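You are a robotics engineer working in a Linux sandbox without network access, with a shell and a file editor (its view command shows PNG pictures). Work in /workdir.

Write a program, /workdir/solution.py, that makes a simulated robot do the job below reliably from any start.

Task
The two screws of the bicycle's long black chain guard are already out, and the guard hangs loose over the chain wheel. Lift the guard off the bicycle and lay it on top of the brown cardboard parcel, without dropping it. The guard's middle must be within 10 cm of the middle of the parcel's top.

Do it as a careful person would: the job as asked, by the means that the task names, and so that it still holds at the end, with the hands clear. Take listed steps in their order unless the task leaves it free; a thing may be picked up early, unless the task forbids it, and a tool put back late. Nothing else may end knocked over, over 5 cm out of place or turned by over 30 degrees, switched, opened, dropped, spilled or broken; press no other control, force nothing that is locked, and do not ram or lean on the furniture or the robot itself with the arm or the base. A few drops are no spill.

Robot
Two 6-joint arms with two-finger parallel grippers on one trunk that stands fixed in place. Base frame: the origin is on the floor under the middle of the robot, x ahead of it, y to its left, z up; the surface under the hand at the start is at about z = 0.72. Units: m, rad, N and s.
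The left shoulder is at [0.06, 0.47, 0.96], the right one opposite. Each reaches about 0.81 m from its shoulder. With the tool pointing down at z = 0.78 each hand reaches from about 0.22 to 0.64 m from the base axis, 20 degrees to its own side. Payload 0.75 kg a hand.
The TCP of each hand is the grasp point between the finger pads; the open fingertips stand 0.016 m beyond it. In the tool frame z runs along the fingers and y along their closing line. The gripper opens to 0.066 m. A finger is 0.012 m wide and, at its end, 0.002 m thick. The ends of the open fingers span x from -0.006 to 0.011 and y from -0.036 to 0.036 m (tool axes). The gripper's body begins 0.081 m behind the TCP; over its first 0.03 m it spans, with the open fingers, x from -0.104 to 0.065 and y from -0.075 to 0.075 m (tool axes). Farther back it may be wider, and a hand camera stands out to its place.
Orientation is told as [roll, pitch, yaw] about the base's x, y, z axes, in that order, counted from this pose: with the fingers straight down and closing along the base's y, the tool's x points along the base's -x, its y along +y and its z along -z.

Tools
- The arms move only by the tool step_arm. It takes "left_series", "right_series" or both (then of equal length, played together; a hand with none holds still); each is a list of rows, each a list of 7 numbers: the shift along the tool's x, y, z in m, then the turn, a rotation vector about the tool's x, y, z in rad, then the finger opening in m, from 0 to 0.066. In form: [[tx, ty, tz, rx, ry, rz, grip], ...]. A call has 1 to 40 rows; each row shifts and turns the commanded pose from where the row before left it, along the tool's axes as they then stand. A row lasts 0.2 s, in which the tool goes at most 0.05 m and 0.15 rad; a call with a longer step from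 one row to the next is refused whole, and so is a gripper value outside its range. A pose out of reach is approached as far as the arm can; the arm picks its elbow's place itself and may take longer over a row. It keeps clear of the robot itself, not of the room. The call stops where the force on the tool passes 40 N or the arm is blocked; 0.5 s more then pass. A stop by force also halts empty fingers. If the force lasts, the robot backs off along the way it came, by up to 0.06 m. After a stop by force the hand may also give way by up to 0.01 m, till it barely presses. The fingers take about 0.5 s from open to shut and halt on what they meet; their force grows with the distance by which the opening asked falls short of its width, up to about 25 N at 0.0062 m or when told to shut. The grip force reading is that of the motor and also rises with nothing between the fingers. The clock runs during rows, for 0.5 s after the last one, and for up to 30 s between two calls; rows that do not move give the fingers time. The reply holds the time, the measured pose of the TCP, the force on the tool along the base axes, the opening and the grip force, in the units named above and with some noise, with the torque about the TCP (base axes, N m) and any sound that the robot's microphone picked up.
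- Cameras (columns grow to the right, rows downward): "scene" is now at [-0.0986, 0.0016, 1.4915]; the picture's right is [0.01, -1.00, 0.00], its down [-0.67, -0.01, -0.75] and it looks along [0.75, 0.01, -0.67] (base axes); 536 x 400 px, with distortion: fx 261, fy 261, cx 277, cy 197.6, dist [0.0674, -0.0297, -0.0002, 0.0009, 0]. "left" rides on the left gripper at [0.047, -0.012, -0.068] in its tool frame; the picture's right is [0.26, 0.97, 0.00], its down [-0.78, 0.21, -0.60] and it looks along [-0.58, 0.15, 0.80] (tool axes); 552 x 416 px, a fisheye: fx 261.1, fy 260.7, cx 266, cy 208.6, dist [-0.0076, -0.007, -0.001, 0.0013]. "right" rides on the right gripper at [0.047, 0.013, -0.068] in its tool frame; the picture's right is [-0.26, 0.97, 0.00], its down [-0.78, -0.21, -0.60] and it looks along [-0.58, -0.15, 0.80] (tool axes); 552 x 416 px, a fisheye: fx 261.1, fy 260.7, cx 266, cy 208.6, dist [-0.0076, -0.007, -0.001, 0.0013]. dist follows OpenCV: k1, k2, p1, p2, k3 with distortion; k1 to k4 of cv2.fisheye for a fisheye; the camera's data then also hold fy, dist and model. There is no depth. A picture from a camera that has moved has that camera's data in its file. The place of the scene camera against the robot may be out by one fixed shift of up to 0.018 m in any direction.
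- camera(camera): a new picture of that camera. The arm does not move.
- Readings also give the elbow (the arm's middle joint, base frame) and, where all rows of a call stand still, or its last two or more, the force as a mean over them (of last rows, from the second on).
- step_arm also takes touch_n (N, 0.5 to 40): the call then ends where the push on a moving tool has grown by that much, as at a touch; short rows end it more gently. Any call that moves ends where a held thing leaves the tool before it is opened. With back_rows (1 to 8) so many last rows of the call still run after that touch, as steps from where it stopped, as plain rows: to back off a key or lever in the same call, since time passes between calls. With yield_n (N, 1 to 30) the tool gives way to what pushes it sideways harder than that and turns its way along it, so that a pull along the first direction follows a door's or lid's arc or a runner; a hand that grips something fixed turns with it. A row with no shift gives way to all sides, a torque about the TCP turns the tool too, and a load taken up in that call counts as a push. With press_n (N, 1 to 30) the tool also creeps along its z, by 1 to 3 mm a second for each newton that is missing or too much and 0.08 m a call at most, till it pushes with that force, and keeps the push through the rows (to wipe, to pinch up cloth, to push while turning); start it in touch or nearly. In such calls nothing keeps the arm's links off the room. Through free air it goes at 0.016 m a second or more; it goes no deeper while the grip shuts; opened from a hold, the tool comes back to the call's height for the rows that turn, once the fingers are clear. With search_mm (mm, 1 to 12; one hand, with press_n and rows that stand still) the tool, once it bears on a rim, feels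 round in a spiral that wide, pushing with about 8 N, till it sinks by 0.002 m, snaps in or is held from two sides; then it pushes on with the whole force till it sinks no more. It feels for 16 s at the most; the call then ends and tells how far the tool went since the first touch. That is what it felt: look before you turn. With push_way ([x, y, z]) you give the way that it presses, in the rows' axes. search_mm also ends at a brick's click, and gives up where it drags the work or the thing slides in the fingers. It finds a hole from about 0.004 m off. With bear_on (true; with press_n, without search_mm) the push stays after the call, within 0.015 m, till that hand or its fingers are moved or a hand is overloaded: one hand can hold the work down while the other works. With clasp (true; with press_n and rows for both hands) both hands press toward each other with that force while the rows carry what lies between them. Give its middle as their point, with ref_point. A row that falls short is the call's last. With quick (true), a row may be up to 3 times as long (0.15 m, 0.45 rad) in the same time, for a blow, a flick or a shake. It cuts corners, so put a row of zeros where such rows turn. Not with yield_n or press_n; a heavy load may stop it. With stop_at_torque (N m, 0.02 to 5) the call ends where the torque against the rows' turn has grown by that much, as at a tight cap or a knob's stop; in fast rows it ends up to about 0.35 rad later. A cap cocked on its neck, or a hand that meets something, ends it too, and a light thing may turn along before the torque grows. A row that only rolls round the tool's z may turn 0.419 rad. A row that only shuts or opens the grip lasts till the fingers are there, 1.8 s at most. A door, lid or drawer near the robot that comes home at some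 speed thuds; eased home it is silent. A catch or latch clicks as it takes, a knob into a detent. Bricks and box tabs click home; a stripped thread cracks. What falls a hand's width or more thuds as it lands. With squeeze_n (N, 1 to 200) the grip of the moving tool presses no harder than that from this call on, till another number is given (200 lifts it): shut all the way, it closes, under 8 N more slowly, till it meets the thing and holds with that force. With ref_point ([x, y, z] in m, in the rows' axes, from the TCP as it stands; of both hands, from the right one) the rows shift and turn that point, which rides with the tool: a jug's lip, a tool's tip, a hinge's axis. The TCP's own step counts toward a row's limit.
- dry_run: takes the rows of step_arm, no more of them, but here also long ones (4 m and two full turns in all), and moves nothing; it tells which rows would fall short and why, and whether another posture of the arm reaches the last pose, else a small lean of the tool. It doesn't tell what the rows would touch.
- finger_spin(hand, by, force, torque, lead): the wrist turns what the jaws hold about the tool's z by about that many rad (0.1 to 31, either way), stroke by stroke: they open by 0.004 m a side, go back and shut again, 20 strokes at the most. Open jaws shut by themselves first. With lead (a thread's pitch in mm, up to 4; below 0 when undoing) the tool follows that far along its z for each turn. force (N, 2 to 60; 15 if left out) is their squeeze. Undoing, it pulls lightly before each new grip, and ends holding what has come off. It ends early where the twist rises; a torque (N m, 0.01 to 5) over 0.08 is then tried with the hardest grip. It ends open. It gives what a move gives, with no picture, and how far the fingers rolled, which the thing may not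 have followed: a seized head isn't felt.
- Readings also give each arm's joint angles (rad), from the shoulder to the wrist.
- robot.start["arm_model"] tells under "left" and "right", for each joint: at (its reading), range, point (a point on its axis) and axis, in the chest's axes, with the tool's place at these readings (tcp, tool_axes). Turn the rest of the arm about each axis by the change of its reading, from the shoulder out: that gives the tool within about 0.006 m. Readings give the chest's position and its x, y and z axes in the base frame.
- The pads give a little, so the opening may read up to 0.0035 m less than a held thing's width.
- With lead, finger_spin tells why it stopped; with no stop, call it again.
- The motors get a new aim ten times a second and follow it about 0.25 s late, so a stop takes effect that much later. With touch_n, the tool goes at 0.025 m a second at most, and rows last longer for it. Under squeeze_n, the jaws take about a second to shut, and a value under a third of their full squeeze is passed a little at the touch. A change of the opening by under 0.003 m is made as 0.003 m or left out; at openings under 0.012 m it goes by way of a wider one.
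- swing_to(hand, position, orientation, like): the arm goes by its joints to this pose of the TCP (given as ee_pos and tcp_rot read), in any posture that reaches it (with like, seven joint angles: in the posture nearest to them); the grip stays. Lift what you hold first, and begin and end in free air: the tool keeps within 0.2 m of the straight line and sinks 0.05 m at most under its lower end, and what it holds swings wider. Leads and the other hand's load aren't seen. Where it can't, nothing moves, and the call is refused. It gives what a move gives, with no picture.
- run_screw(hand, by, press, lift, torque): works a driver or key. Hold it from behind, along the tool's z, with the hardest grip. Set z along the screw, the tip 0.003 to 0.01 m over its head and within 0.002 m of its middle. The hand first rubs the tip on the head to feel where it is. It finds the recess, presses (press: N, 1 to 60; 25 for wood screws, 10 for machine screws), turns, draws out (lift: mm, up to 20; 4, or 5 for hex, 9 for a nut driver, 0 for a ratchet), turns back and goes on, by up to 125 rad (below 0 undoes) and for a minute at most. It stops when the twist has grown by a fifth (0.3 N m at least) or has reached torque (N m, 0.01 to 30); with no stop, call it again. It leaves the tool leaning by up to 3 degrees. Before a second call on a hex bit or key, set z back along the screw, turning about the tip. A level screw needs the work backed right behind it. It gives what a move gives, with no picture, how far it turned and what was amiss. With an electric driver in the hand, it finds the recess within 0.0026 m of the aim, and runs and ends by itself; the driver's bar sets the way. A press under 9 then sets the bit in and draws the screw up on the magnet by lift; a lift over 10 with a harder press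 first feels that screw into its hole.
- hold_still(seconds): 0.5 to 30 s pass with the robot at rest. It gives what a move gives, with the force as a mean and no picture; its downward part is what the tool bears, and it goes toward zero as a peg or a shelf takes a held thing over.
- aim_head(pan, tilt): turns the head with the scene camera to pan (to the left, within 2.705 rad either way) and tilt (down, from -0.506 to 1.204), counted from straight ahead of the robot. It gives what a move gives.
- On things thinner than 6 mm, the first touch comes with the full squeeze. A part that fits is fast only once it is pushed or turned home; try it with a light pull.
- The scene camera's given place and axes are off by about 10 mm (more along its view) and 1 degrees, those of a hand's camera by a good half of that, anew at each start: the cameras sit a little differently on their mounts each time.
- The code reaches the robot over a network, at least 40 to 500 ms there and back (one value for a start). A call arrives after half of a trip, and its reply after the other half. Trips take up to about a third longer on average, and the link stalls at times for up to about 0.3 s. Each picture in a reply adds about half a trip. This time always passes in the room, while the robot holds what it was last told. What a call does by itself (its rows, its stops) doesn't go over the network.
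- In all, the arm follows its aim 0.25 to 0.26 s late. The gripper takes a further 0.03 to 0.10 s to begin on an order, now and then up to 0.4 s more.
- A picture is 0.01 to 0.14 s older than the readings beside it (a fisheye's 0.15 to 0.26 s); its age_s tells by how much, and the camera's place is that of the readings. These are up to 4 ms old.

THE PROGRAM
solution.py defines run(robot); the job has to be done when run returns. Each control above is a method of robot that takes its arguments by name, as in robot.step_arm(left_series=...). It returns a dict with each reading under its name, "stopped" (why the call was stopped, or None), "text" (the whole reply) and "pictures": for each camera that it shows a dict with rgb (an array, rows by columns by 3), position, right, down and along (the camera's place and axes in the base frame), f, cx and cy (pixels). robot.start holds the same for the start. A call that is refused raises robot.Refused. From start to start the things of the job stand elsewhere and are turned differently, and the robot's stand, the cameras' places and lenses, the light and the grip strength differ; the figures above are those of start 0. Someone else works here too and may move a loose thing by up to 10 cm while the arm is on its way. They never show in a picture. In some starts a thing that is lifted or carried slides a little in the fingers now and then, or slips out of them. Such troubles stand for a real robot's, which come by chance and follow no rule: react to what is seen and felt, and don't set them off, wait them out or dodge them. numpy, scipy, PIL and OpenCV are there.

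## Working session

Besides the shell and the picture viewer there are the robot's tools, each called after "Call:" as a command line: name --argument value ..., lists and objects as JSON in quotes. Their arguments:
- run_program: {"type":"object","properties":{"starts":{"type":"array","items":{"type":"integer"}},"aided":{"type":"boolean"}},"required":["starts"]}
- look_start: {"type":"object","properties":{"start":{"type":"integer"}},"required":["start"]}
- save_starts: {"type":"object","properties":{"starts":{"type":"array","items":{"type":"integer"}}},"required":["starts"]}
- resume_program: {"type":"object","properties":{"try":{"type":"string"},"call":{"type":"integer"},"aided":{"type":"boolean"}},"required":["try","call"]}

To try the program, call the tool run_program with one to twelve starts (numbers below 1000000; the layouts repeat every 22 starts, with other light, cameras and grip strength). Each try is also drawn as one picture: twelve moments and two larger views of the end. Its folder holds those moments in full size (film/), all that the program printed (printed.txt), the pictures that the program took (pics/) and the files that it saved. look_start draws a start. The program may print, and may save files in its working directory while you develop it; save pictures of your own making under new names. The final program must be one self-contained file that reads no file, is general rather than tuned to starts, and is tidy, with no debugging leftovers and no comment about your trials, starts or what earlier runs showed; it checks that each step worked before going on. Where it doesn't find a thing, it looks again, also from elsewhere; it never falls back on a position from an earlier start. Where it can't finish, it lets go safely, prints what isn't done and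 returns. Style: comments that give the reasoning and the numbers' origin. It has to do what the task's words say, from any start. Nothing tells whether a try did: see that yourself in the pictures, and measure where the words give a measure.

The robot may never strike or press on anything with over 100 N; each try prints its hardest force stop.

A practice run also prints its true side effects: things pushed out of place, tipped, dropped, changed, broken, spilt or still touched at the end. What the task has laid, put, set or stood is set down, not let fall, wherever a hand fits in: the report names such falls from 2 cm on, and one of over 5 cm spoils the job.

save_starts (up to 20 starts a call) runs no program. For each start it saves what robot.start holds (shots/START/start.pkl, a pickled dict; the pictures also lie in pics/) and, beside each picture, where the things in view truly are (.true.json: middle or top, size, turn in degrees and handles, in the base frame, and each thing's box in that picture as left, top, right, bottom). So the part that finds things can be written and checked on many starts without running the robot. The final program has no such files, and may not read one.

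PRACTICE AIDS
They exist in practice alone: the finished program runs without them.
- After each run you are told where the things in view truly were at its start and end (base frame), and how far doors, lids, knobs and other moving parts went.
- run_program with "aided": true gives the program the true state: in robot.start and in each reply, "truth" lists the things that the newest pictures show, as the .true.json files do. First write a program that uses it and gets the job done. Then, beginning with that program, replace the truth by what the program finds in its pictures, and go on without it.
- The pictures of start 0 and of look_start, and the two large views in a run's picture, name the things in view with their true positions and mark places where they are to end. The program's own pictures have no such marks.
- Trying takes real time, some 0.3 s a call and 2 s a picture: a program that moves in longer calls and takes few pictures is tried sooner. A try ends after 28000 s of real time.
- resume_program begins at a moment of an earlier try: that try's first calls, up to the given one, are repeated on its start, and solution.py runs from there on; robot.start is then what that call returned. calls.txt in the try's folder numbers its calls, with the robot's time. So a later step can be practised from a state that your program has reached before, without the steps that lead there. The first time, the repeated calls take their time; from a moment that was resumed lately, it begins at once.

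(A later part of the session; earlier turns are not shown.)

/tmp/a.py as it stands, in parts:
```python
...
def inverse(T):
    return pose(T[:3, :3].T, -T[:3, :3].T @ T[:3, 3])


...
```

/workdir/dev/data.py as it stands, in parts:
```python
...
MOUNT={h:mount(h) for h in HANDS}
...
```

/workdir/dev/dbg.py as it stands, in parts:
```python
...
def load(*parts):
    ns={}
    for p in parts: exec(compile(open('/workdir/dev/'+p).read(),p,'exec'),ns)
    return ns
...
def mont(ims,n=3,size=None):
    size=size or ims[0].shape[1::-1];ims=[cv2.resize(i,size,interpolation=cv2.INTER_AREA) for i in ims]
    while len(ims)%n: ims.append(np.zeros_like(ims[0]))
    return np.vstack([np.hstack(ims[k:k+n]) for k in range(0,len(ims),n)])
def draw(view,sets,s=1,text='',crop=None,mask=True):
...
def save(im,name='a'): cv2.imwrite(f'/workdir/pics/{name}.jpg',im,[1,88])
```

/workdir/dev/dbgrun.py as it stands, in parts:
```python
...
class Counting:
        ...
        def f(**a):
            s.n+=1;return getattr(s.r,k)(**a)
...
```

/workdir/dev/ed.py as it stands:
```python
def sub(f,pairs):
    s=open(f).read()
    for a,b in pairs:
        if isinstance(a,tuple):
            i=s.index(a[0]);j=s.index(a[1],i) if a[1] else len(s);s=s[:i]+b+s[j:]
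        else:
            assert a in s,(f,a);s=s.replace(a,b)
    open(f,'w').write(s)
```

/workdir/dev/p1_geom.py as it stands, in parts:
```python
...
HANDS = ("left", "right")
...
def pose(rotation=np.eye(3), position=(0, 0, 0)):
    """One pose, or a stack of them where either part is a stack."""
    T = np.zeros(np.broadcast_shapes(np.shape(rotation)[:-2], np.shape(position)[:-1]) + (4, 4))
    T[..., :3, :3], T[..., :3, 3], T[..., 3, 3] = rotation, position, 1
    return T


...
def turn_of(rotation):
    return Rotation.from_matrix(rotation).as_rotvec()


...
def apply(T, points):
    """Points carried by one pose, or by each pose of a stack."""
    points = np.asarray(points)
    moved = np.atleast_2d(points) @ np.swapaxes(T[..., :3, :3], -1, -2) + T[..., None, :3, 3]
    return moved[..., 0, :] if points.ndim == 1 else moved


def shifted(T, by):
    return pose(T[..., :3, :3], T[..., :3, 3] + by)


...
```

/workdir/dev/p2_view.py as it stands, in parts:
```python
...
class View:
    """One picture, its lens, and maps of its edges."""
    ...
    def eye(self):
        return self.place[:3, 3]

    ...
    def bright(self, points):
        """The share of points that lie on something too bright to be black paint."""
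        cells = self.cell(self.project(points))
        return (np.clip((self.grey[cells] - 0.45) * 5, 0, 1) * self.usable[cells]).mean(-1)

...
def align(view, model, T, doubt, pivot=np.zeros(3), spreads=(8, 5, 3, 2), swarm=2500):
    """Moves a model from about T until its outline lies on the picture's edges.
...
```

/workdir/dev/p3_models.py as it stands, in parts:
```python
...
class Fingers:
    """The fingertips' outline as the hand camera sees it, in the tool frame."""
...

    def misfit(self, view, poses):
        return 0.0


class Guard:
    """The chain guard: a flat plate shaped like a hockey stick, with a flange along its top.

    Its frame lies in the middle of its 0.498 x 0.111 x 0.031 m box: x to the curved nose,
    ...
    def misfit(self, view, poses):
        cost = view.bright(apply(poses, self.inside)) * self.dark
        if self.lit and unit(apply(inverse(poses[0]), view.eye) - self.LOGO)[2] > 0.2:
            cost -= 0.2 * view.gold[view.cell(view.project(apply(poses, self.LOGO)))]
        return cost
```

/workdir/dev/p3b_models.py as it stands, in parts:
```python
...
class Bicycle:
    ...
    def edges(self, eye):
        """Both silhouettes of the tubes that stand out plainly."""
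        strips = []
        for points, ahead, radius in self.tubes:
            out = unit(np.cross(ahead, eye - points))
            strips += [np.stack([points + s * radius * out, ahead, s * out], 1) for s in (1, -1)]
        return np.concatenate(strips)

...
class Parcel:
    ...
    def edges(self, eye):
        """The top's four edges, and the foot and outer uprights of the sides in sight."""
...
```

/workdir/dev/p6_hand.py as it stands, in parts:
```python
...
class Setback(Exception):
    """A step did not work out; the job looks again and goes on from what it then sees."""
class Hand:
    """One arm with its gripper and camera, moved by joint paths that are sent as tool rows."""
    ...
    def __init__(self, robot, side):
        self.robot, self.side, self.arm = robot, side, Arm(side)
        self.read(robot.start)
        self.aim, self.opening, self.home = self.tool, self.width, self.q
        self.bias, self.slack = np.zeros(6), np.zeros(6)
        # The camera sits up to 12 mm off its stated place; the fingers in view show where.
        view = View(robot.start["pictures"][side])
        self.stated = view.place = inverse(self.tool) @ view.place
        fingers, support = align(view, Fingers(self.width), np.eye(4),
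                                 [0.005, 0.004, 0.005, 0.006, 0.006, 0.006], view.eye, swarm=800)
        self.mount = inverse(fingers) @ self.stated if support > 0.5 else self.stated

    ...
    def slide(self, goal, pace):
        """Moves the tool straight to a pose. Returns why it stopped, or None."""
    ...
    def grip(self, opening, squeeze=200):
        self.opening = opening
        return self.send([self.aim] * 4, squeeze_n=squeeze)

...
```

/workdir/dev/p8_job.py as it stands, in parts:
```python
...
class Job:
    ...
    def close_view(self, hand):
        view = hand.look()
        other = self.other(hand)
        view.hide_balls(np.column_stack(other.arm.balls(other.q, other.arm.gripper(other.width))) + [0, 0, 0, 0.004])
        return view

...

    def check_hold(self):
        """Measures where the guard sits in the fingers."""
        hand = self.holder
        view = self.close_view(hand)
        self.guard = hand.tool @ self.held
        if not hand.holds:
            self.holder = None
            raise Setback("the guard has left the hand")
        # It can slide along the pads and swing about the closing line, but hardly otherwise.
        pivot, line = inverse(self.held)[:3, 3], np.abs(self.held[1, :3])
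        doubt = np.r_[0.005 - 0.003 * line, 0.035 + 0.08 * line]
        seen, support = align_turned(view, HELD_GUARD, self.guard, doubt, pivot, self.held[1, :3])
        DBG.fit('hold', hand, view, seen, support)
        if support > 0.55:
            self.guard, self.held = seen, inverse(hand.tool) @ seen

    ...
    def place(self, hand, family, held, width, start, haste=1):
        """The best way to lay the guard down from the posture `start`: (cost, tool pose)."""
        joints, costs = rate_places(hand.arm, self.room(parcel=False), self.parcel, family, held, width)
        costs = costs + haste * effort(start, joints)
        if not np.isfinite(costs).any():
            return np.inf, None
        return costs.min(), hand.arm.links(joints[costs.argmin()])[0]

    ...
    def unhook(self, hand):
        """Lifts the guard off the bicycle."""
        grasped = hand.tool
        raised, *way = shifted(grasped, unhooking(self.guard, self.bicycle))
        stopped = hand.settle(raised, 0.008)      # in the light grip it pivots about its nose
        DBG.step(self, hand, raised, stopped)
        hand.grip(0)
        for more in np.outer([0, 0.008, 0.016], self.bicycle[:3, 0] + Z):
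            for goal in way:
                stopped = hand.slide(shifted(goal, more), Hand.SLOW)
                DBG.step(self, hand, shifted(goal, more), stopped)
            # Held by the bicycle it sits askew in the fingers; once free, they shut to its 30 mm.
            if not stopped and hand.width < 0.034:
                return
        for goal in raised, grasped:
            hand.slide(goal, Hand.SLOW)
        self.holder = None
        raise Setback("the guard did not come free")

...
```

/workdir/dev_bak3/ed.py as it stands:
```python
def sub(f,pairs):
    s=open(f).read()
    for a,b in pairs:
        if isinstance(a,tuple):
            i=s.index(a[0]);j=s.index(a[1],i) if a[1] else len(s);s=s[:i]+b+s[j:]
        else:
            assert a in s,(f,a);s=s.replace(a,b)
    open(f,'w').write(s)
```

```bash
cd /workdir/dev; cat d.sh; cat x6.py; cat xv.py; cat vm.py pm.py; cut -c1-140 ../runs/068_start500/dbg.txt | head -70; ls ../runs/070*; cat ../runs/070*/dbg.txt
```

```text
r=$1; shift; for s in "$@"; do echo == $s; sed 's/stopped in row [0-9]* ([a-z]* hand): the force on the tool passed i/F/; s/\[\[.*\]\]//; s/  */ /g' /workdir/runs/${r}_start$s/dbg.txt | cut -c1-${W:-125} | head -${N:-45}; done
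def run(robot):
    j,(h,fam,n)=restore(robot,*SRC);g=j.guard@fam.tools[n]
    DBG.step(j,h,g,'in ');j.sight(h,j.FINE,fam.tools[n][:3,3]);h.grip(0,15);DBG.step(j,h,g,'shut ');j.sight(h,j.FINE,fam.tools[n][:3,3])
    note(h.reply['text'][:900])
    for k in (.3,.6,1):
        s=h.slide(shifted(g,k*unhooking(j.guard,j.bicycle)[0]),Hand.SLOW);DBG.step(j,h,g,s);h.look()
SRC=('068_start500',21)
from data import *
import sys,glob
ims=[]
for a in sys.argv[1:]:
    r,s,idx=a.split(':');L=pickle.load(open(f'../runs/{int(r):03d}_start{s}/log.pkl','rb'))
    for i in map(int,idx.split(',')):
        h,lens,place,us,N=L[i][:5];v=View(lens);v.place=place;m=L[i][5] if len(L[i])>5 else 'guard';m={'guard':GUARD,'lit':LIT_GUARD,'parcel':PARCEL,'bike':BICYCLE}[m]
        ims.append(draw(v,[(apply(N,m.edges(apply(inverse(N),v.eye))[::2,0]),(0,255,0))] if N is not None else [],mask=False,text=f'{s}:{i} {h if isinstance(h,str) else ""}'))
save(mont(ims,min(3,len(ims)),(520,392)))
import sys,cv2,numpy as np,glob
fs=sorted(glob.glob(f'/workdir/runs/{sys.argv[1]}*/pics/*{sys.argv[2]}.png'))[int(sys.argv[3]):]
ims=[cv2.resize(cv2.imread(f),(440,332)) for f in fs]
g=float(sys.argv[4]) if len(sys.argv)>4 else .6
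ims=[np.uint8(255*(i/255.)**g) for i in ims]
while len(ims)%3: ims.append(0*ims[0])
cv2.imwrite('/workdir/pics/a.jpg',np.vstack([np.hstack(ims[i:i+3]) for i in range(0,len(ims),3)]))
[0] survey [ 567  297 1022] [396  71] s2.00 z-0.29 cr221
pick left E 39 [1.9 2.6 1.7 2.7 2.8 1.8 3.2]
[1] see 0.86 28,98,88
[2] see 0.88 51,106,103
[3] see 0.76 48,95,27
[4] see 0.72 44,67,14
#21 grip
  ! t36 n8 row 6 : the held thing left the tool;  e41 p[ 519  251 1100] q[0.49, 0.05, 1.56, -0.16, 0.79, -0.87] f[-5  2  2]
 stopped in row 6 (left hand): the held thing left the tool; [ -4  -3 -21] [0 2 0] w14
 [ 1  0 -1] [1 0 0] w0
 [-1  1 -2] [0 0 0] w0
 [-1  0  0] [0 0 0] w0
 [0 0 0] [0 0 0] w0
 [-1  0  2] [0 0 0] w0
#29 lay
SETBACK the guard has left the hand
[5] survey [ 550  279 1034] [381  51] s2.00 z-0.29 cr221
pick left E 40 [2.2 1.7 2.5 2.6 1.7 2.8]
[6] see 0.84 49,110,102
[7] see 0.79 46,95,29
[8] see 0.72 43,67,14
#53 grip
  ! t86 n8 row 5 : the held thing left the tool;  e37 p[ 517  253 1099] q[0.46, 0.02, 1.62, -0.06, 0.71, -0.92] f[-4  3  2]
 stopped in row 5 (left hand): the held thing left the tool; [ -4  -3 -23] [0 2 0] w11
 [ 1  2 -2] [0 0 0] w0
 [ 0  0 -1] [0 0 0] w0
 [ 0 -1  0] [0 0 0] w0
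 [-1 -1  2] [0 0 0] w0
 [1 1 2] [0 0 0] w0
#61 lay
SETBACK the guard has left the hand
[9] survey [ 548  280 1032] [378  52] s2.00 z-0.29 cr221
pick left E 37 [2.2 1.8 2.5 2.6 1.7 2.8]
[10] see 0.86 56,104,103
[11] see 0.72 56,93,27
[12] see 0.76 45,66,14
#86 grip
SETBACK the fingers missed the guard
[13] survey [ 548  278 1034] [377  50] s2.00 z-0.29 cr221
pick left E 37 [2.2 1.8 2.5 2.6 1.7 2.8]
[14] see 0.82 57,108,104
[15] see 0.79 56,93,28
[16] see 0.79 46,65,15
#109 grip
  ! t181 n8 row 5 : the held thing left the tool;  e39 p[ 519  253 1098] q[0.53, 0.08, 1.51, -0.31, 0.89, -0.78] f[-2  0  5]
 stopped in row 5 (left hand): the held thing left the tool; [ -2  -1 -24] [0 2 0] w13
 [ 0  0 -3] [0 0 0] w0
 [0 0 0] [0 0 0] w0
 [-1 -1  1] [0 0 0] w0
 [1 0 2] [ 0 -1  0] w0
 [-1  2  2] [0 0 0] w0
#117 lay
SETBACK the guard has left the hand
calls.txt
dbg.txt
film
film.png
log.pkl
pics
printed.txt
snaps.pkl
solution.py
 in [ 0 -1 -1] [0 0 0] w58 [ 555  273 1022] -92 106 [0.865, 1.178] cr-1.0
[0] see 0.80 42,45,4
#3 grip
 shut [ 3 -2  0] [0 0 0] w36 [ 555  273 1021] -92 107 [0.865, 1.178] cr-1.3
[1] see 0.83 43,44,3
t: 37.3
left_ee_pos: [0.53, 0.2578, 1.0895]
left_tcp_rot: [0.738, -0.325, -1.546]
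left_contact_force: [-2.9, 1.0, 1.8]
left_mean force: [-2.99, 1.53, 1.89]
left_ft_torque: [-0.1, 0.35, -0.02]
left_grip_width: 0.0357
left_finger_force: 13.2
left_joint angles: [0.466, 0.052, 0.0, 1.607, -0.173, 0.7, -0.866]
left_elbow: [0.127, 0.4361, 1.256]
right_ee_pos: [0.3001, -0.4711, 1.1581]
right_tcp_rot: [-0.002, 0.008, -0.004]
right_contact_force: [-0.1, -0.2, 0.3]
right_mean force: [-0.17, 0.03, -0.06]
right_ft_torque: [0.01, -0.05, -0.02]
right_grip_width: 0.066
right_finger_force: 0.1
right_joint angles: [-0.002, -0.335, 0.0, 1.585, -0.002, 1.902, 0.0]
right_elbow: [0.0168, -0.4698, 1.263]
chest position: [-0.0001, -0.0001, 0.9599]
chest axes: [[1.0, 0.0, 0.0001], [0.0, 1.0, 0.0], [-0.0001, 0.0, 1.0]]
head pan, tilt: [0.218, 0.846]
  ! t41 n4 row 4 : the held thing left the tool;  e23 p[ 521  256 1097] q[0.48, 0.04, 1.59, -0.16, 0.75, -0.87] f[-5  2  1]
 stopped in row 4 (left hand): the held thing left the tool; [-7 -4  7] [0 1 0] w17 [ 556  273 1022] -92 106 [0.865, 1.178] cr-1.8
 [-10  -4   9] [1 2 0] w8 [ 556  273 1022] -92 106 [0.866, 1.179] cr-1.9
 [-3 -3 38] [ 0 -1  0] w0 [ 555  273 1022] -92 106 [0.865, 1.178] cr-1.9
```

```bash
cd /workdir/dev; cat data.py | head -60; cat p1_geom.py | sed -n 1,83p
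```

```text
from dbg import *
globals().update(load('p1_geom.py','p2_view.py','p3_models.py','p3b_models.py','p4_arm.py','p5_find.py','p6_hand.py','p7_plan.py'))
from fing import mount
MOUNT={h:mount(h) for h in HANDS}
def gpose(tilt=106,yaw=-92,exz=.418,c=(.605,.323,1.022)):
    ex=np.r_[np.sqrt(1-exz**2)*np.array([np.cos(np.radians(yaw)),np.sin(np.radians(yaw))]),exz]
    h=unit(np.cross(ex,[0,0,1]));u=np.cross(h,ex);s=np.cos(np.radians(tilt))/u[2];ez=h*np.sqrt(1-s*s)+u*s
    return pose(np.c_[ex,np.cross(ez,ex),ez],c)
def calib(start,h):
    v=View(pickle.load(open(f'../shots/{start}/start.pkl','rb'))['pictures'][h]);v.place=MOUNT[h]
    T,s=align(v,Fingers(.066),np.eye(4),[.005,.004,.005,.006,.006,.006],v.eye,swarm=800);return inverse(T)@MOUNT[h]
def handview(p,h,M,w=.066):
    v=View(p);tool=v.place@inverse(MOUNT[h]);v.place=tool@M;v.tool=tool
    for P in Fingers(w).hulls(): v.hide(apply(tool,P),5)
    return v
def pics(run): return [(c,p) for r in pickle.load(open(f'../runs/{run}/log.pkl','rb')) for c,p in r['pictures'].items()]
def runpic(run,name):
    import json,glob
    d=glob.glob(f'../runs/{run}*/pics')[0];j=json.load(open(f'{d}/{name}.json'));j['rgb']=cv2.imread(f'{d}/{name}.png')[...,::-1]
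    if 'fx' in j: j['f']=j['fx']
    return j
from itertools import product

import cv2
import numpy as np
from numpy.linalg import inv as inverse
from scipy.ndimage import map_coordinates
from scipy.optimize import minimize
from scipy.spatial import cKDTree
from scipy.spatial.transform import Rotation

X, Y, Z = np.eye(3)
HANDS = ("left", "right")
DOWN = np.diag([-1.0, 1, -1])                # tool axes at a read orientation of zero
TABLE = 0.72                                # height of the counter (robot's description)


# ---------------------------------------------------------------- poses (4 x 4 matrices)

def unit(v):
    v = np.asarray(v, float)
    return v / (np.linalg.norm(v, axis=-1, keepdims=True) + 1e-12)


def pose(rotation=np.eye(3), position=(0, 0, 0)):
    """One pose, or a stack of them where either part is a stack."""
    T = np.zeros(np.broadcast_shapes(np.shape(rotation)[:-2], np.shape(position)[:-1]) + (4, 4))
    T[..., :3, :3], T[..., :3, 3], T[..., 3, 3] = rotation, position, 1
    return T


def turn(vector):
    vector = np.asarray(vector, float)
    return Rotation.from_rotvec(vector.reshape(-1, 3)).as_matrix().reshape(vector.shape + (3,))


def turn_of(rotation):
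    return Rotation.from_matrix(rotation).as_rotvec()


def about(axis, angles):
    return turn(np.multiply.outer(angles, axis))


def apply(T, points):
    """Points carried by one pose, or by each pose of a stack."""
    points = np.asarray(points)
    moved = np.atleast_2d(points) @ np.swapaxes(T[..., :3, :3], -1, -2) + T[..., None, :3, 3]
    return moved[..., 0, :] if points.ndim == 1 else moved


def shifted(T, by):
    return pose(T[..., :3, :3], T[..., :3, 3] + by)


def backed(tool, by):
    """The tool drawn back along its fingers."""
    return shifted(tool, -by * tool[..., :3, 2])


def axes(z, y):
    """The rotation with this z axis whose y axis is nearest to y."""
    z = unit(z)
    x = unit(np.cross(y, z))
    return np.column_stack([x, np.cross(z, x), z])


def nudged(T, steps, pivot):
    """T after steps (shift, turn about pivot), all in T's own axes; one step or a stack."""
    steps = np.asarray(steps)
    R = turn(steps[..., 3:])
    return T @ pose(R, steps[..., :3] + pivot - R @ pivot)


def along(corners, step):
    """Evenly spaced points on a polyline, and the direction at each."""
    corners = np.asarray(corners, float)
    legs = np.diff(corners, axis=0)
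    run = np.r_[0, np.cumsum(np.linalg.norm(legs, axis=1))]
    count = max(1, round(run[-1] / step))
    at = (np.arange(count) + 0.5) * run[-1] / count
    points = np.column_stack([np.interp(at, run, c) for c in corners.T])
    return points, unit(legs[np.searchsorted(run, at) - 1])
```

Call:
save_starts --starts '[500,503,505]'

```text
shots/500: start.pkl, pics/000_scene.true.json, pics/000_right.true.json, pics/000_left.true.json
shots/503: start.pkl, pics/000_scene.true.json, pics/000_right.true.json, pics/000_left.true.json
shots/505: start.pkl, pics/000_scene.true.json, pics/000_right.true.json, pics/000_left.true.json
```

```bash
cd /workdir/dev; cat dbg.py | head -50; cat > mc.py <<'E'
from data import *
import sys
R=[]
for s in [500,503,505]+list(range(0,30)):
  for h in HANDS:
    p=pickle.load(open(f'../shots/{s}/start.pkl','rb'))
    v=View(p['pictures'][h]);v.place=MOUNT[h]
    T,su=align(v,Fingers(p[h+'_grip_width']),np.eye(4),[.005,.004,.005,.006,.006,.006],v.eye,swarm=800)
    M=inverse(T)@MOUNT[h];d=M[:3,3]-MOUNT[h][:3,3];r=np.degrees(turn_of(M[:3,:3]@MOUNT[h][:3,:3].T))
    R.append([*d*1000,*r,su])
    if s>=500 or su<.75 or np.abs(d).max()>.009: print(s,h,np.round(d*1000,1),np.round(r,2),round(su,2),round(p['pictures'][h]['f'],1))
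R=np.array(R);print(R.mean(0).round(2),R.std(0).round(2))
E
OMP_NUM_THREADS=1 python mc.py
```

```text
import pickle,cv2,numpy as np
def load(*parts):
    ns={}
    for p in parts: exec(compile(open('/workdir/dev/'+p).read(),p,'exec'),ns)
    return ns
def gam(im,g=.55): return (255*(im/255.)**g).astype(np.uint8)
def mont(ims,n=3,size=None):
    size=size or ims[0].shape[1::-1];ims=[cv2.resize(i,size,interpolation=cv2.INTER_AREA) for i in ims]
    while len(ims)%n: ims.append(np.zeros_like(ims[0]))
    return np.vstack([np.hstack(ims[k:k+n]) for k in range(0,len(ims),n)])
def draw(view,sets,s=1,text='',crop=None,mask=True):
    im=gam(np.asarray(view.lens['rgb'])[...,::-1]).copy()
    if mask: im[view.usable==0]=im[view.usable==0]//2+np.uint8([60,0,0])
    im=cv2.resize(im,None,fx=s,fy=s,interpolation=cv2.INTER_CUBIC)
    for P,c in sets:
        for u in (view.project(P)+.5)*s-.5:
            if abs(u).max()<5000: cv2.circle(im,(int(u[0]*8),int(u[1]*8)),5,c,-1,cv2.LINE_AA,3)
    if crop is not None:
        c,w,h=crop;im=cv2.getRectSubPix(im,(int(w*s),int(h*s)),tuple(map(float,np.array(c)*s)))
    cv2.putText(im,text,(4,16),0,.5,(0,0,0),3);cv2.putText(im,text,(4,16),0,.5,(0,255,255),1)
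    return im
def save(im,name='a'): cv2.imwrite(f'/workdir/pics/{name}.jpg',im,[1,88])
500 left [-2.3 -0.7  1. ] [-0.08  0.01  0.04] 0.54 261.1
500 right [-6.  -3.4 -0.6] [-0.38  0.13  0.31] 0.98 261.1
503 left [ 5.5 -0.6 -5.6] [ 0.16  0.   -0.15] 0.97 261.1
503 right [ 9.1  1.7 -3.6] [-0.21  0.09  0.22] 0.97 261.1
505 left [-7.3 -0.8  8.1] [-0.01 -0.13 -0.17] 0.88 261.1
505 right [-4.9  5.9  2.9] [-0.1   0.06  0.07] 0.95 261.1
3 left [10.9 -6.  -0.4] [ 0.   -0.01  0.36] 0.88 261.1
3 right [ 9.   0.2 -5.7] [-0.04  0.08  0.17] 0.97 261.1
5 left [ 9.5  6.1 -2.3] [-0.06  0.12 -0.15] 0.99 261.1
8 right [-10.2   3.7   1.7] [-0.34 -0.1   0.3 ] 0.95 261.1
13 left [ 0.6 -3.3  9.4] [-0.    0.13  0.15] 0.94 261.1
23 left [-0.8 -0.7 -9.3] [-0.12 -0.    0.19] 0.93 261.1
25 left [-9.9  1.8  6.4] [-0.2  -0.1   0.43] 0.93 261.1
25 right [-7.9 -3.3  9.2] [-0.1   0.1   0.25] 0.98 261.1
[ 0.36 -0.14 -0.19 -0.06  0.02  0.04  0.93] [4.58 3.36 4.19 0.18 0.1  0.24 0.07]
```

```bash
cd /workdir/dev; cat > mc2.py <<'E'
from data import *
import sys
ims=[]
for s,h in [(500,'left'),(503,'left')]:
    p=pickle.load(open(f'../shots/{s}/start.pkl','rb'))
    v=View(p['pictures'][h]);v.place=MOUNT[h];F=Fingers(p[h+'_grip_width'])
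    for dd,sw in ((1,800),(1.6,2500)):
        T,su=align(v,F,np.eye(4),np.r_[dd*np.array([.005,.004,.005]),.006,.006,.006],v.eye,swarm=sw,spreads=(8,5,3,2) if dd==1 else (14,8,5,3,2))
        M=inverse(T)@MOUNT[h];print(s,dd,np.round(1000*(M[:3,3]-MOUNT[h][:3,3]),1),su)
        ims.append(draw(v,[(apply(T,F.edges(0)[::2,0]),(0,255,0))],mask=False,text=f'{s} {dd} {su:.2f}'))
save(mont(ims,2))
E
OMP_NUM_THREADS=1 python mc2.py
```

```text
500 1 [-2.3 -0.7  1. ] 0.54337899543379
500 1.6 [-8.1 -3.3 14.2] 0.9272727272727272
503 1 [ 5.5 -0.6 -5.6] 0.9680365296803652
503 1.6 [ 5.5 -0.6 -5.6] 0.9680365296803652
```

View /workdir/pics/a.jpg

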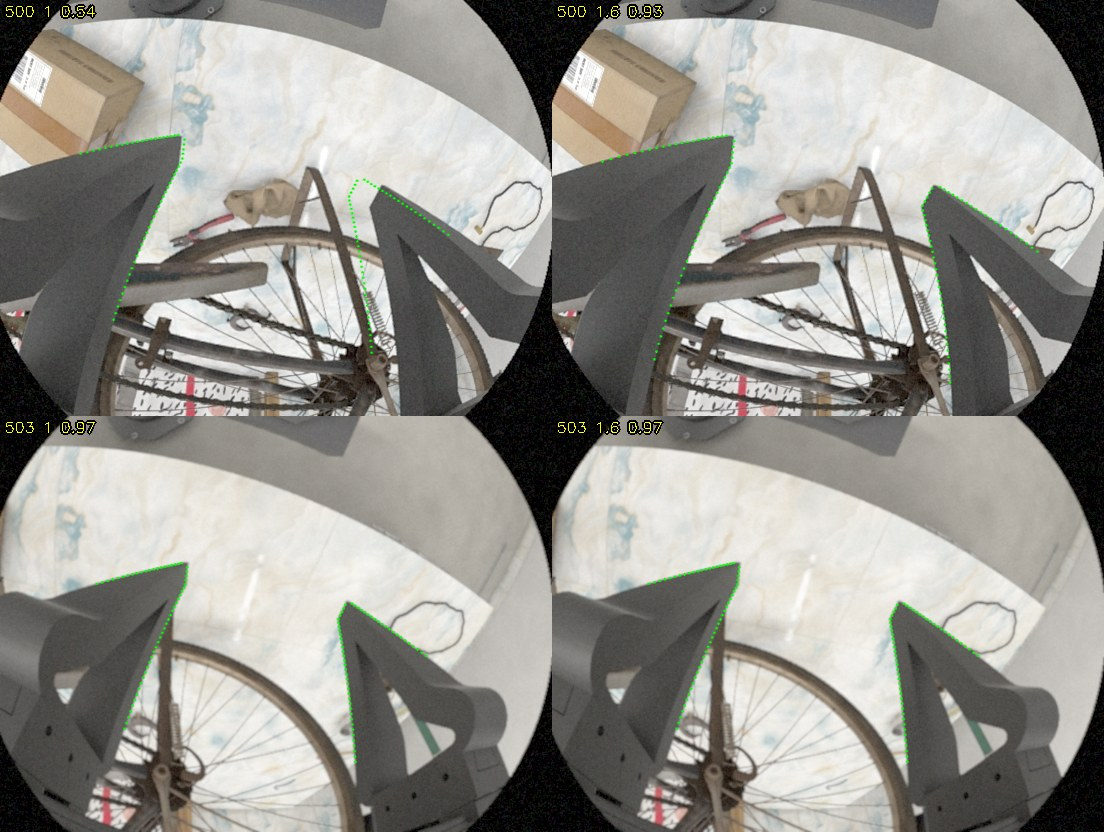

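```bash
cd /workdir/dev; cat > mc.py <<'E'
from data import *
import sys,os,time
R=[]
S=sorted(map(int,os.listdir('../shots')));print(len(S))
t=time.time()
for s in S[int(sys.argv[1])::2]:
  for h in HANDS:
    p=pickle.load(open(f'../shots/{s}/start.pkl','rb'))
    v=View(p['pictures'][h]);v.place=MOUNT[h];F=Fingers(p[h+'_grip_width'])
    fits=[align(v,F,pose(position=a*v.place[:3,2]),[.006,.005,.006,.006,.006,.006],v.eye,(12,8,5,3,2),800) for a in (0,-.015,.015)]
    T,su=max(fits,key=lambda f:f[1])
    M=inverse(T)@MOUNT[h];d=M[:3,3]-MOUNT[h][:3,3];r=np.degrees(turn_of(M[:3,:3]@MOUNT[h][:3,:3].T))
    R.append([*d*1000,*r,su])
    sp=max(np.linalg.norm(f[0][:3,3]-T[:3,3]) for f in fits)
    if su<.82 or sp>.001: print(s,h,np.round(d*1000,1),np.round(r,2),[round(f[1],2) for f in fits],round(sp*1000,1))
R=np.array(R);print(R.mean(0).round(2),R.std(0).round(2),np.abs(R).max(0).round(1),(time.time()-t)/len(R))
E
(OMP_NUM_THREADS=1 python mc.py 0 > o0 &  OMP_NUM_THREADS=1 python mc.py 1 > o1; wait); cat o0 o1
```

```text
114
0 left [-1.6 -0.1  0.1] [ 0.1  -0.02 -0.29] [np.float64(0.85), np.float64(0.83), np.float64(0.85)] 8.4
0 right [-2.1  2.1 -6. ] [-0.32 -0.09  0.26] [np.float64(0.92), np.float64(0.87), np.float64(0.92)] 8.3
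8 right [-10.2   3.7   1.6] [-0.34 -0.09  0.31] [np.float64(0.95), np.float64(0.91), np.float64(0.96)] 8.3
18 left [ 0.3 -4.1 -4.2] [ 0.01  0.13 -0.07] [np.float64(0.92), np.float64(0.85), np.float64(0.92)] 7.5
22 left [ 8.4 -0.6 -5. ] [ 0.12  0.14 -0.25] [np.float64(0.88), np.float64(0.84), np.float64(0.88)] 8.0
26 left [-2.6 -3.3  2.2] [-0.18  0.04  0.13] [np.float64(0.91), np.float64(0.86), np.float64(0.92)] 7.7
36 left [ 5.5  0.  -5.8] [ 0.16  0.17 -0.29] [np.float64(0.91), np.float64(0.85), np.float64(0.91)] 8.4
38 right [ 1.7  0.4 -4.5] [-0.15  0.11  0.17] [np.float64(0.86), np.float64(0.7), np.float64(0.86)] 9.5
200 left [ 3.8  4.5 -7.9] [ 0.11 -0.02 -0.27] [np.float64(0.81), np.float64(0.81), np.float64(0.81)] 0.2
202 left [ 1.1 -1.5 -6.5] [-0.07  0.05  0.05] [np.float64(0.93), np.float64(0.85), np.float64(0.93)] 8.4
214 left [-5.1 -3.5  6.3] [ 0.02  0.06 -0.18] [np.float64(0.94), np.float64(0.93), np.float64(0.71)] 12.0
220 left [-5.3 -2.5 -3.4] [ 0.25 -0.16 -0.2 ] [np.float64(0.89), np.float64(0.89), np.float64(0.89)] 8.2
224 left [ 0.8 -0.5 -2.3] [-0.08  0.09 -0.04] [np.float64(0.94), np.float64(0.86), np.float64(0.94)] 8.5
230 left [-11.   -2.3  11.8] [ 0.02  0.08 -0.22] [np.float64(0.9), np.float64(0.9), np.float64(0.43)] 18.7
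242 left [-0.5 -3.1  5.7] [-0.05  0.13  0.07] [np.float64(0.89), np.float64(0.87), np.float64(0.47)] 9.3
244 left [-5.8 -2.5  8.1] [ 0.33 -0.03 -0.7 ] [np.float64(0.9), np.float64(0.9), np.float64(0.66)] 16.2
244 right [ 4.1  5.  -9.9] [ 0.    0.03 -0.12] [np.float64(0.94), np.float64(0.71), np.float64(0.94)] 8.7
252 right [-4.4  9.   9.6] [-0.19  0.13  0.06] [np.float64(0.85), np.float64(0.68), np.float64(0.85)] 6.9
254 left [-3.4 -7.6 -8.4] [ 0.01  0.04 -0.04] [np.float64(0.94), np.float64(0.84), np.float64(0.94)] 6.8
[ 0.38 -0.04  0.32 -0.04  0.05 -0.01  0.94] [4.51 3.23 5.71 0.19 0.1  0.24 0.04] [11.   9.  16.1  0.6  0.3  0.7  1. ] 0.6239254202759057
114
3 left [12.5 -8.6 -5.8] [ 0.29  0.12 -0.21] [np.float64(0.88), np.float64(0.89), np.float64(0.96)] 6.2
5 right [ 1.1 -0.8  1.8] [-0.14  0.01  0.05] [np.float64(0.8), np.float64(0.81), np.float64(0.81)] 0.2
15 left [-1.4  5.6 -9.2] [-0.18  0.03  0.47] [np.float64(0.79), np.float64(0.79), np.float64(0.82)] 13.4
19 left [ 2.9 -6.2  3.3] [0.13 0.14 0.15] [np.float64(0.97), np.float64(0.69), np.float64(0.97)] 6.7
23 left [-0.8 -0.7 -9.5] [-0.11  0.01  0.2 ] [np.float64(0.93), np.float64(0.86), np.float64(0.94)] 8.9
37 left [-1.4 -5.1  1.9] [ 0.17 -0.05 -0.1 ] [np.float64(0.89), np.float64(0.88), np.float64(0.74)] 10.0
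219 left [ 6.4 -3.4 -4.7] [ 0.27  0.   -0.34] [np.float64(0.87), np.float64(0.87), np.float64(0.93)] 7.6
225 right [-1.4  0.3  7.2] [-0.12 -0.02  0.06] [np.float64(0.77), np.float64(0.77), np.float64(0.52)] 16.7
231 left [-0.1  0.3 -0.9] [ 0.09  0.09 -0.41] [np.float64(0.93), np.float64(0.88), np.float64(0.92)] 8.4
237 left [ 0.2 -3.5 -1. ] [-0.06  0.18  0.09] [np.float64(0.93), np.float64(0.85), np.float64(0.94)] 7.8
257 left [-3.2  0.8 -8. ] [-0.14 -0.11  0.23] [np.float64(0.77), np.float64(0.76), np.float64(0.77)] 4.2
500 left [-8.1 -3.2 14.2] [-0.32  0.23  0.23] [np.float64(0.54), np.float64(0.93), np.float64(0.61)] 37.7
505 left [-7.3 -0.8  8.1] [-0.02 -0.13 -0.18] [np.float64(0.88), np.float64(0.88), np.float64(0.56)] 23.2
[-0.44 -0.25  1.79 -0.01  0.04 -0.02  0.94] [4.86 3.6  5.38 0.18 0.11 0.24 0.05] [12.8 11.7 14.7  0.5  0.3  0.6  1. ] 0.6463943113360489
```

```bash
cd /workdir/dev; cat > mc2.py <<'E'
from data import *
import sys
ims=[]
for s,h in [(0,'left'),(15,'left'),(3,'left'),(219,'left'),(257,'left'),(220,'left')]:
    p=pickle.load(open(f'../shots/{s}/start.pkl','rb'))
    v=View(p['pictures'][h]);v.place=MOUNT[h];F=Fingers(p[h+'_grip_width'])
    fits=[align(v,F,pose(position=a*v.place[:3,2]),[.006,.005,.006,.006,.006,.006],v.eye,(12,8,5,3,2),800) for a in (0,-.015,.015)]
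    fits.sort(key=lambda f:-f[1]);o=max(fits,key=lambda f:np.linalg.norm(f[0][:3,3]-fits[0][0][:3,3]))
    print(s,[(np.round(1000*((inverse(T)@MOUNT[h])[:3,3]-MOUNT[h][:3,3]),1),round(su,2)) for T,su in (fits[0],o)])
    ims.append(draw(v,[(apply(fits[0][0],F.edges(0)[::2,0]),(0,255,0)),(apply(o[0],F.edges(0)[::2,0]),(0,0,255))],s=1.5,mask=False,text=f'{s}',crop=((270,240),440,260)))
save(mont(ims,2))
E
OMP_NUM_THREADS=1 python mc2.py
```

```text
0 [(array([-1.6, -0.1,  0.1]), np.float64(0.85)), (array([-3.7,  3.4,  7.6]), np.float64(0.83))]
15 [(array([-1.4,  5.6, -9.2]), np.float64(0.82)), (array([-5.4,  2.6,  3.3]), np.float64(0.79))]
3 [(array([12.5, -8.6, -5.8]), np.float64(0.96)), (array([10.8, -6. , -0.1]), np.float64(0.89))]
219 [(array([ 6.4, -3.4, -4.7]), np.float64(0.93)), (array([ 4.4, -0.3,  2. ]), np.float64(0.87))]
257 [(array([-3.2,  0.8, -8. ]), np.float64(0.77)), (array([-4.4,  0.1, -4. ]), np.float64(0.76))]
220 [(array([-5.3, -2.5, -3.4]), np.float64(0.89)), (array([-7.2,  1. ,  3.9]), np.float64(0.89))]
```

View /workdir/pics/a.jpg

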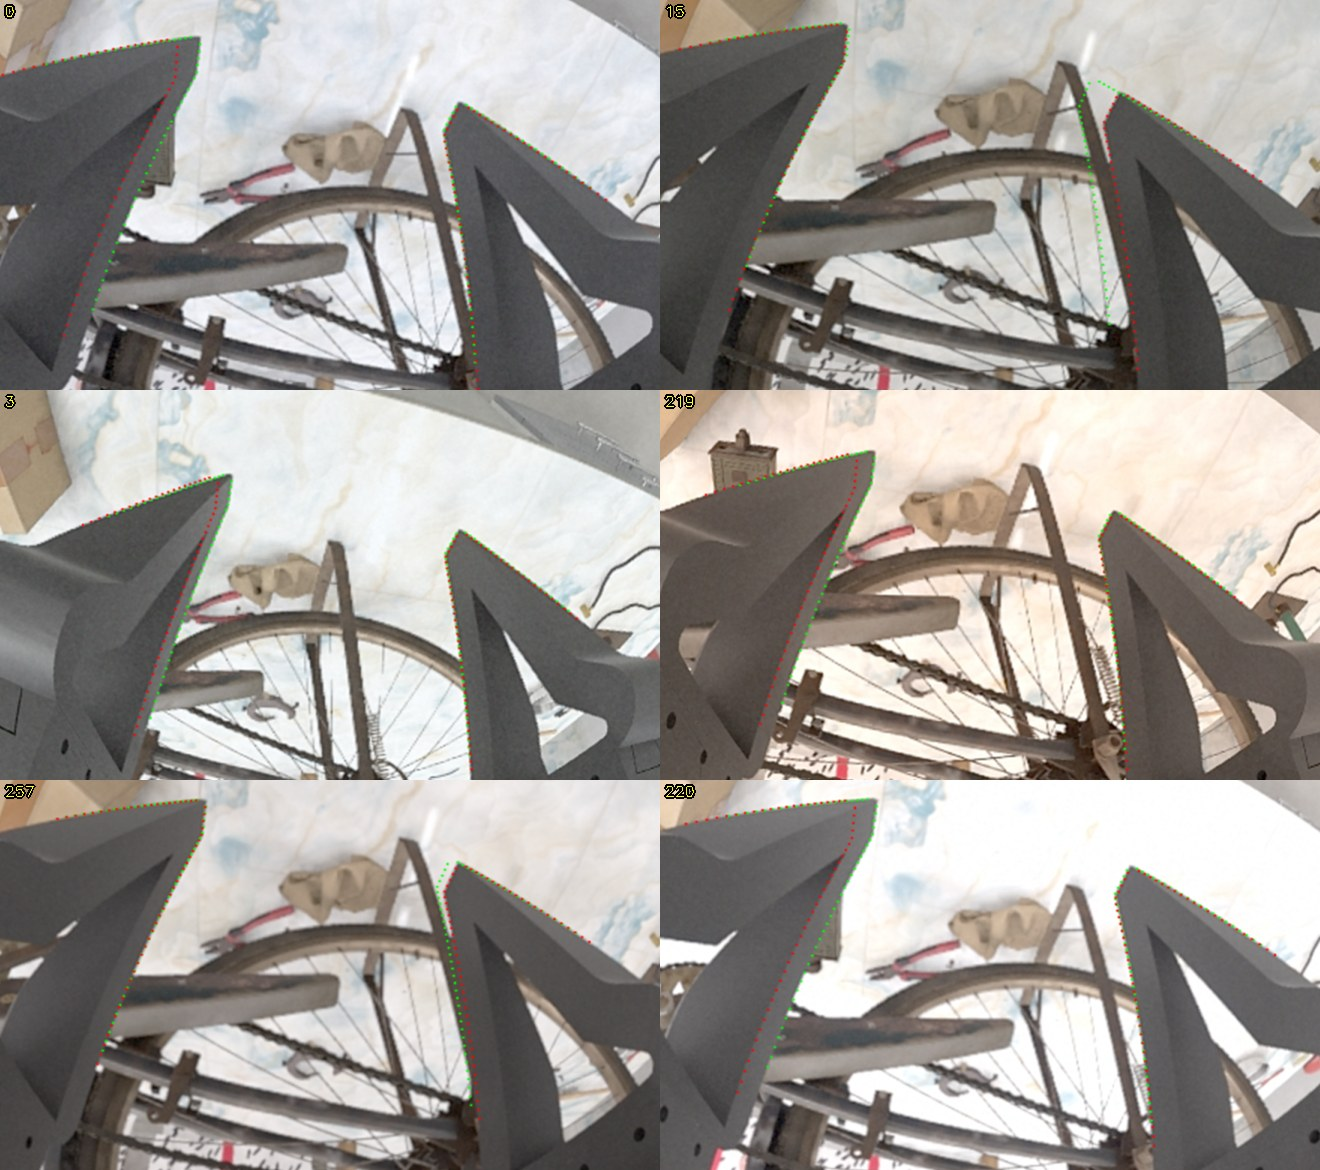

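```bash
cd /workdir/dev; python - <<'E'
from ed import sub
sub('p3_models.py',[('''    def misfit(self, view, poses):
        return 0.0


class Guard''','''    def misfit(self, view, poses):
        """Fingers are dark and the counter is bright, which tells their outline from inner edges."""
        points, _, out = np.moveaxis(self.edges(None)[::3], 1, 0)
        return view.bright(apply(poses, points - 0.001 * out)) - view.bright(apply(poses, points + 0.001 * out))


class Guard''')])
E
cat > mc.py <<'E'
from data import *
import sys,os,time
R=[]
S=sorted(map(int,os.listdir('../shots')))
t=time.time()
for s in S[int(sys.argv[1])::2]:
  for h in HANDS:
    p=pickle.load(open(f'../shots/{s}/start.pkl','rb'))
    v=View(p['pictures'][h]);v.place=MOUNT[h];F=Fingers(p[h+'_grip_width'])
    fits=[align(v,F,pose(position=a*v.place[:3,2]),[.006,.005,.006,.006,.006,.006],v.eye,(12,8,5,3,2),800) for a in (0,-.015,.015)]
    fits=[(T,su,su-F.misfit(v,T)) for T,su in fits]
    T,su,_=max(fits,key=lambda f:f[2])
    M=inverse(T)@MOUNT[h];d=M[:3,3]-MOUNT[h][:3,3];r=np.degrees(turn_of(M[:3,:3]@MOUNT[h][:3,:3].T))
    R.append([*d*1000,*r,su,_])
    sp=max(np.linalg.norm(f[0][:3,3]-T[:3,3]) for f in fits)
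    if su<.8 or sp>.001 or s in (0,15,3,219,257,220): print(s,h,np.round(d*1000,1),np.round([f[1:] for f in fits],2).tolist(),round(sp*1000,1))
R=np.array(R);print(R.mean(0).round(2),R.std(0).round(2),R.min(0).round(2),(time.time()-t)/len(R))
E
(OMP_NUM_THREADS=1 python mc.py 0 > o0 &  OMP_NUM_THREADS=1 python mc.py 1 > o1; wait); cat o0 o1
```

```text
0 left [-1.5 -0.1 -0. ] [[0.85, 1.51], [0.85, 1.5], [0.85, 1.52]] 0.2
0 right [-2.1  2.1 -6. ] [[0.92, 1.77], [0.92, 1.77], [0.92, 1.77]] 0.1
220 left [-5.3 -2.5 -3.4] [[0.89, 1.7], [0.89, 1.7], [0.89, 1.7]] 0.2
220 right [ 1.2 -1.9  5.8] [[0.9, 1.64], [0.9, 1.64], [0.9, 1.64]] 0.2
[ 0.39 -0.04  0.29 -0.04  0.05 -0.01  0.93  1.68] [4.51 3.23 5.71 0.19 0.1  0.23 0.04 0.11] [-11.04  -7.63 -10.09  -0.6   -0.24  -0.67   0.81   1.43] 0.8693963331088685
3 left [12.5 -8.6 -5.8] [[0.96, 1.79], [0.95, 1.78], [0.96, 1.79]] 0.3
3 right [ 9.1  0.2 -5.8] [[0.97, 1.82], [0.97, 1.82], [0.97, 1.83]] 0.2
15 left [-5.4  2.6  3.4] [[0.79, 1.35], [0.79, 1.35], [0.7, 1.27]] 6.7
15 right [-1.4 -1.2  4. ] [[0.91, 1.56], [0.92, 1.57], [0.92, 1.58]] 0.2
37 left [-1.4 -5.1  1.9] [[0.89, 1.48], [0.88, 1.47], [0.55, 1.04]] 11.0
219 left [ 6.4 -3.4 -4.4] [[0.94, 1.63], [0.93, 1.64], [0.93, 1.63]] 0.3
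219 right [-4.2 -8.6  9.1] [[0.89, 1.57], [0.88, 1.56], [0.89, 1.57]] 0.1
225 right [-1.4  0.3  7.1] [[0.77, 1.39], [0.77, 1.37], [0.77, 1.39]] 0.2
257 left [-4.3  0.1 -4.1] [[0.77, 1.34], [0.76, 1.33], [0.76, 1.33]] 0.2
257 right [-10.7  -4.    7.1] [[0.97, 1.72], [0.96, 1.72], [0.97, 1.73]] 0.1
315 right [-6.5 -4.  14.8] [[0.97, 1.57], [0.97, 1.57], [0.53, 0.93]] 20.0
500 left [-8.1 -3.2 14.2] [[0.93, 1.63], [0.93, 1.63], [0.61, 1.02]] 38.2
[-0.47 -0.31  1.87 -0.01  0.04 -0.03  0.94  1.69] [4.9  3.59 5.22 0.18 0.11 0.24 0.05 0.13] [-12.3  -11.74  -9.19  -0.46  -0.23  -0.58   0.77   1.34] 0.9149253389291596
```

```bash
cd /workdir/dev; python - <<'E'
from ed import sub
sub('p6_hand.py',[('''        # The camera sits up to 12 mm off its stated place; the fingers in view show where.''','''        # The camera sits up to 18 mm off its stated place; the fingers in view show where.'''),
('''        fingers, support = align(view, Fingers(self.width), np.eye(4),
                                 [0.005, 0.004, 0.005, 0.006, 0.006, 0.006], view.eye, swarm=800)
''','''        doubt = [0.007, 0.006, 0.008] + [0.006] * 3
        fingers, support = align(view, Fingers(self.width), np.eye(4), doubt, view.eye, (12, 8, 5, 3, 2))
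''')])
E
cat > mc.py <<'E'
from data import *
import sys,os,time
R=[]
S=sorted(map(int,os.listdir('../shots')))
t=time.time()
for s in S[int(sys.argv[1])::2]:
  for h in HANDS:
    p=pickle.load(open(f'../shots/{s}/start.pkl','rb'))
    v=View(p['pictures'][h]);v.place=MOUNT[h];F=Fingers(p[h+'_grip_width'])
    fits=[align(v,F,pose(position=a*v.place[:3,2]),[.006,.005,.006,.006,.006,.006],v.eye,(12,8,5,3,2),800) for a in (0,)]
    T,su=align(v,F,np.eye(4),[.007,.006,.008,.006,.006,.006],v.eye,(12,8,5,3,2))
    sp=np.linalg.norm(fits[0][0][:3,3]-T[:3,3]);R.append(sp)
    if sp>.001: print(s,h,su,fits[0][1],round(sp*1000,1))
print(max(R),len(R))
E
(OMP_NUM_THREADS=1 python mc.py 0 > o0 &  OMP_NUM_THREADS=1 python mc.py 1 > o1; wait); cat o0 o1; cat x4.py x5.py mk.sh
```

```text
6.659715404772407e-05 114
7.444624011949572e-05 114
def run(robot):
    j,_=restore(robot,*SRC)
    def let_go(self,hand):
        self.guard, self.holder, hand.opening = hand.tool @ self.held, None, self.family.release
        opened,tipped,out = leaving(hand.tool, self.family, hand.width);d=unit(out[:3,3]-tipped[:3,3]);side=np.cross(Z,d)
        def go(tag,T,pace=Hand.SLOW):
            s=hand.slide(T,pace);note(tag,end='') if 0 else None;DBG.step(self,hand,T,s or tag+' ')
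        go('open',opened);go('tip',tipped);go('out',out);go('out2',shifted(out,.015*d));go('in',tipped)
        go('down',shifted(tipped,-.02*Z));go('out',shifted(out,-.02*Z));go('in',tipped)
        go('fast',shifted(tipped,.04*d),.045)
    Job.let_go=let_go
    j.lay()
import os,re
K=int(re.findall(r'start(\d+)',os.getcwd())[-1])
def run(robot):
    t=TILT[K];EDGE.costs=EDGE.costs+np.where(np.arange(104)//26==[22,25,29,33].index(t),0,np.inf)
    j=Job(robot);j.survey();j.pick()
cd /workdir/dev; cat p1_geom.py p2_view.py p3_models.py p3b_models.py p4_arm.py p5_find.py p6_hand.py p7_plan.py p8_job.py "$@" > ../solution.py
```

```bash
cd /workdir/dev; python - <<'E'
from ed import sub
sub('p8_job.py',[('''        hand.grip(0)
        for more in np.outer([0, 0.008, 0.016], self.bicycle[:3, 0] + Z):
            for goal in way:
                stopped = hand.slide(shifted(goal, more), Hand.SLOW)
''','''        hand.grip(0)
        for more in np.outer([0, 0.008, 0.016], self.bicycle[:3, 0] + Z):
            for goal in way:
                self.check_grip()
                stopped = hand.slide(shifted(goal, more), Hand.SLOW)
'''),
('''    def check_hold(self):
        """Measures where the guard sits in the fingers."""
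        hand = self.holder
        view = self.close_view(hand)
        self.guard = hand.tool @ self.held
        if not hand.holds:
            self.holder = None
            raise Setback("the guard has left the hand")
''','''    def check_grip(self):
        if not self.holder.holds:
            self.holder = None
            raise Setback("the guard has left the hand")

    def check_hold(self):
        """Measures where the guard sits in the fingers."""
        hand = self.holder
        view = self.close_view(hand)
        self.guard = hand.tool @ self.held
        self.check_grip()
''')])
E
sh mk.sh dbgrun.py
```

```text
(no output)
```

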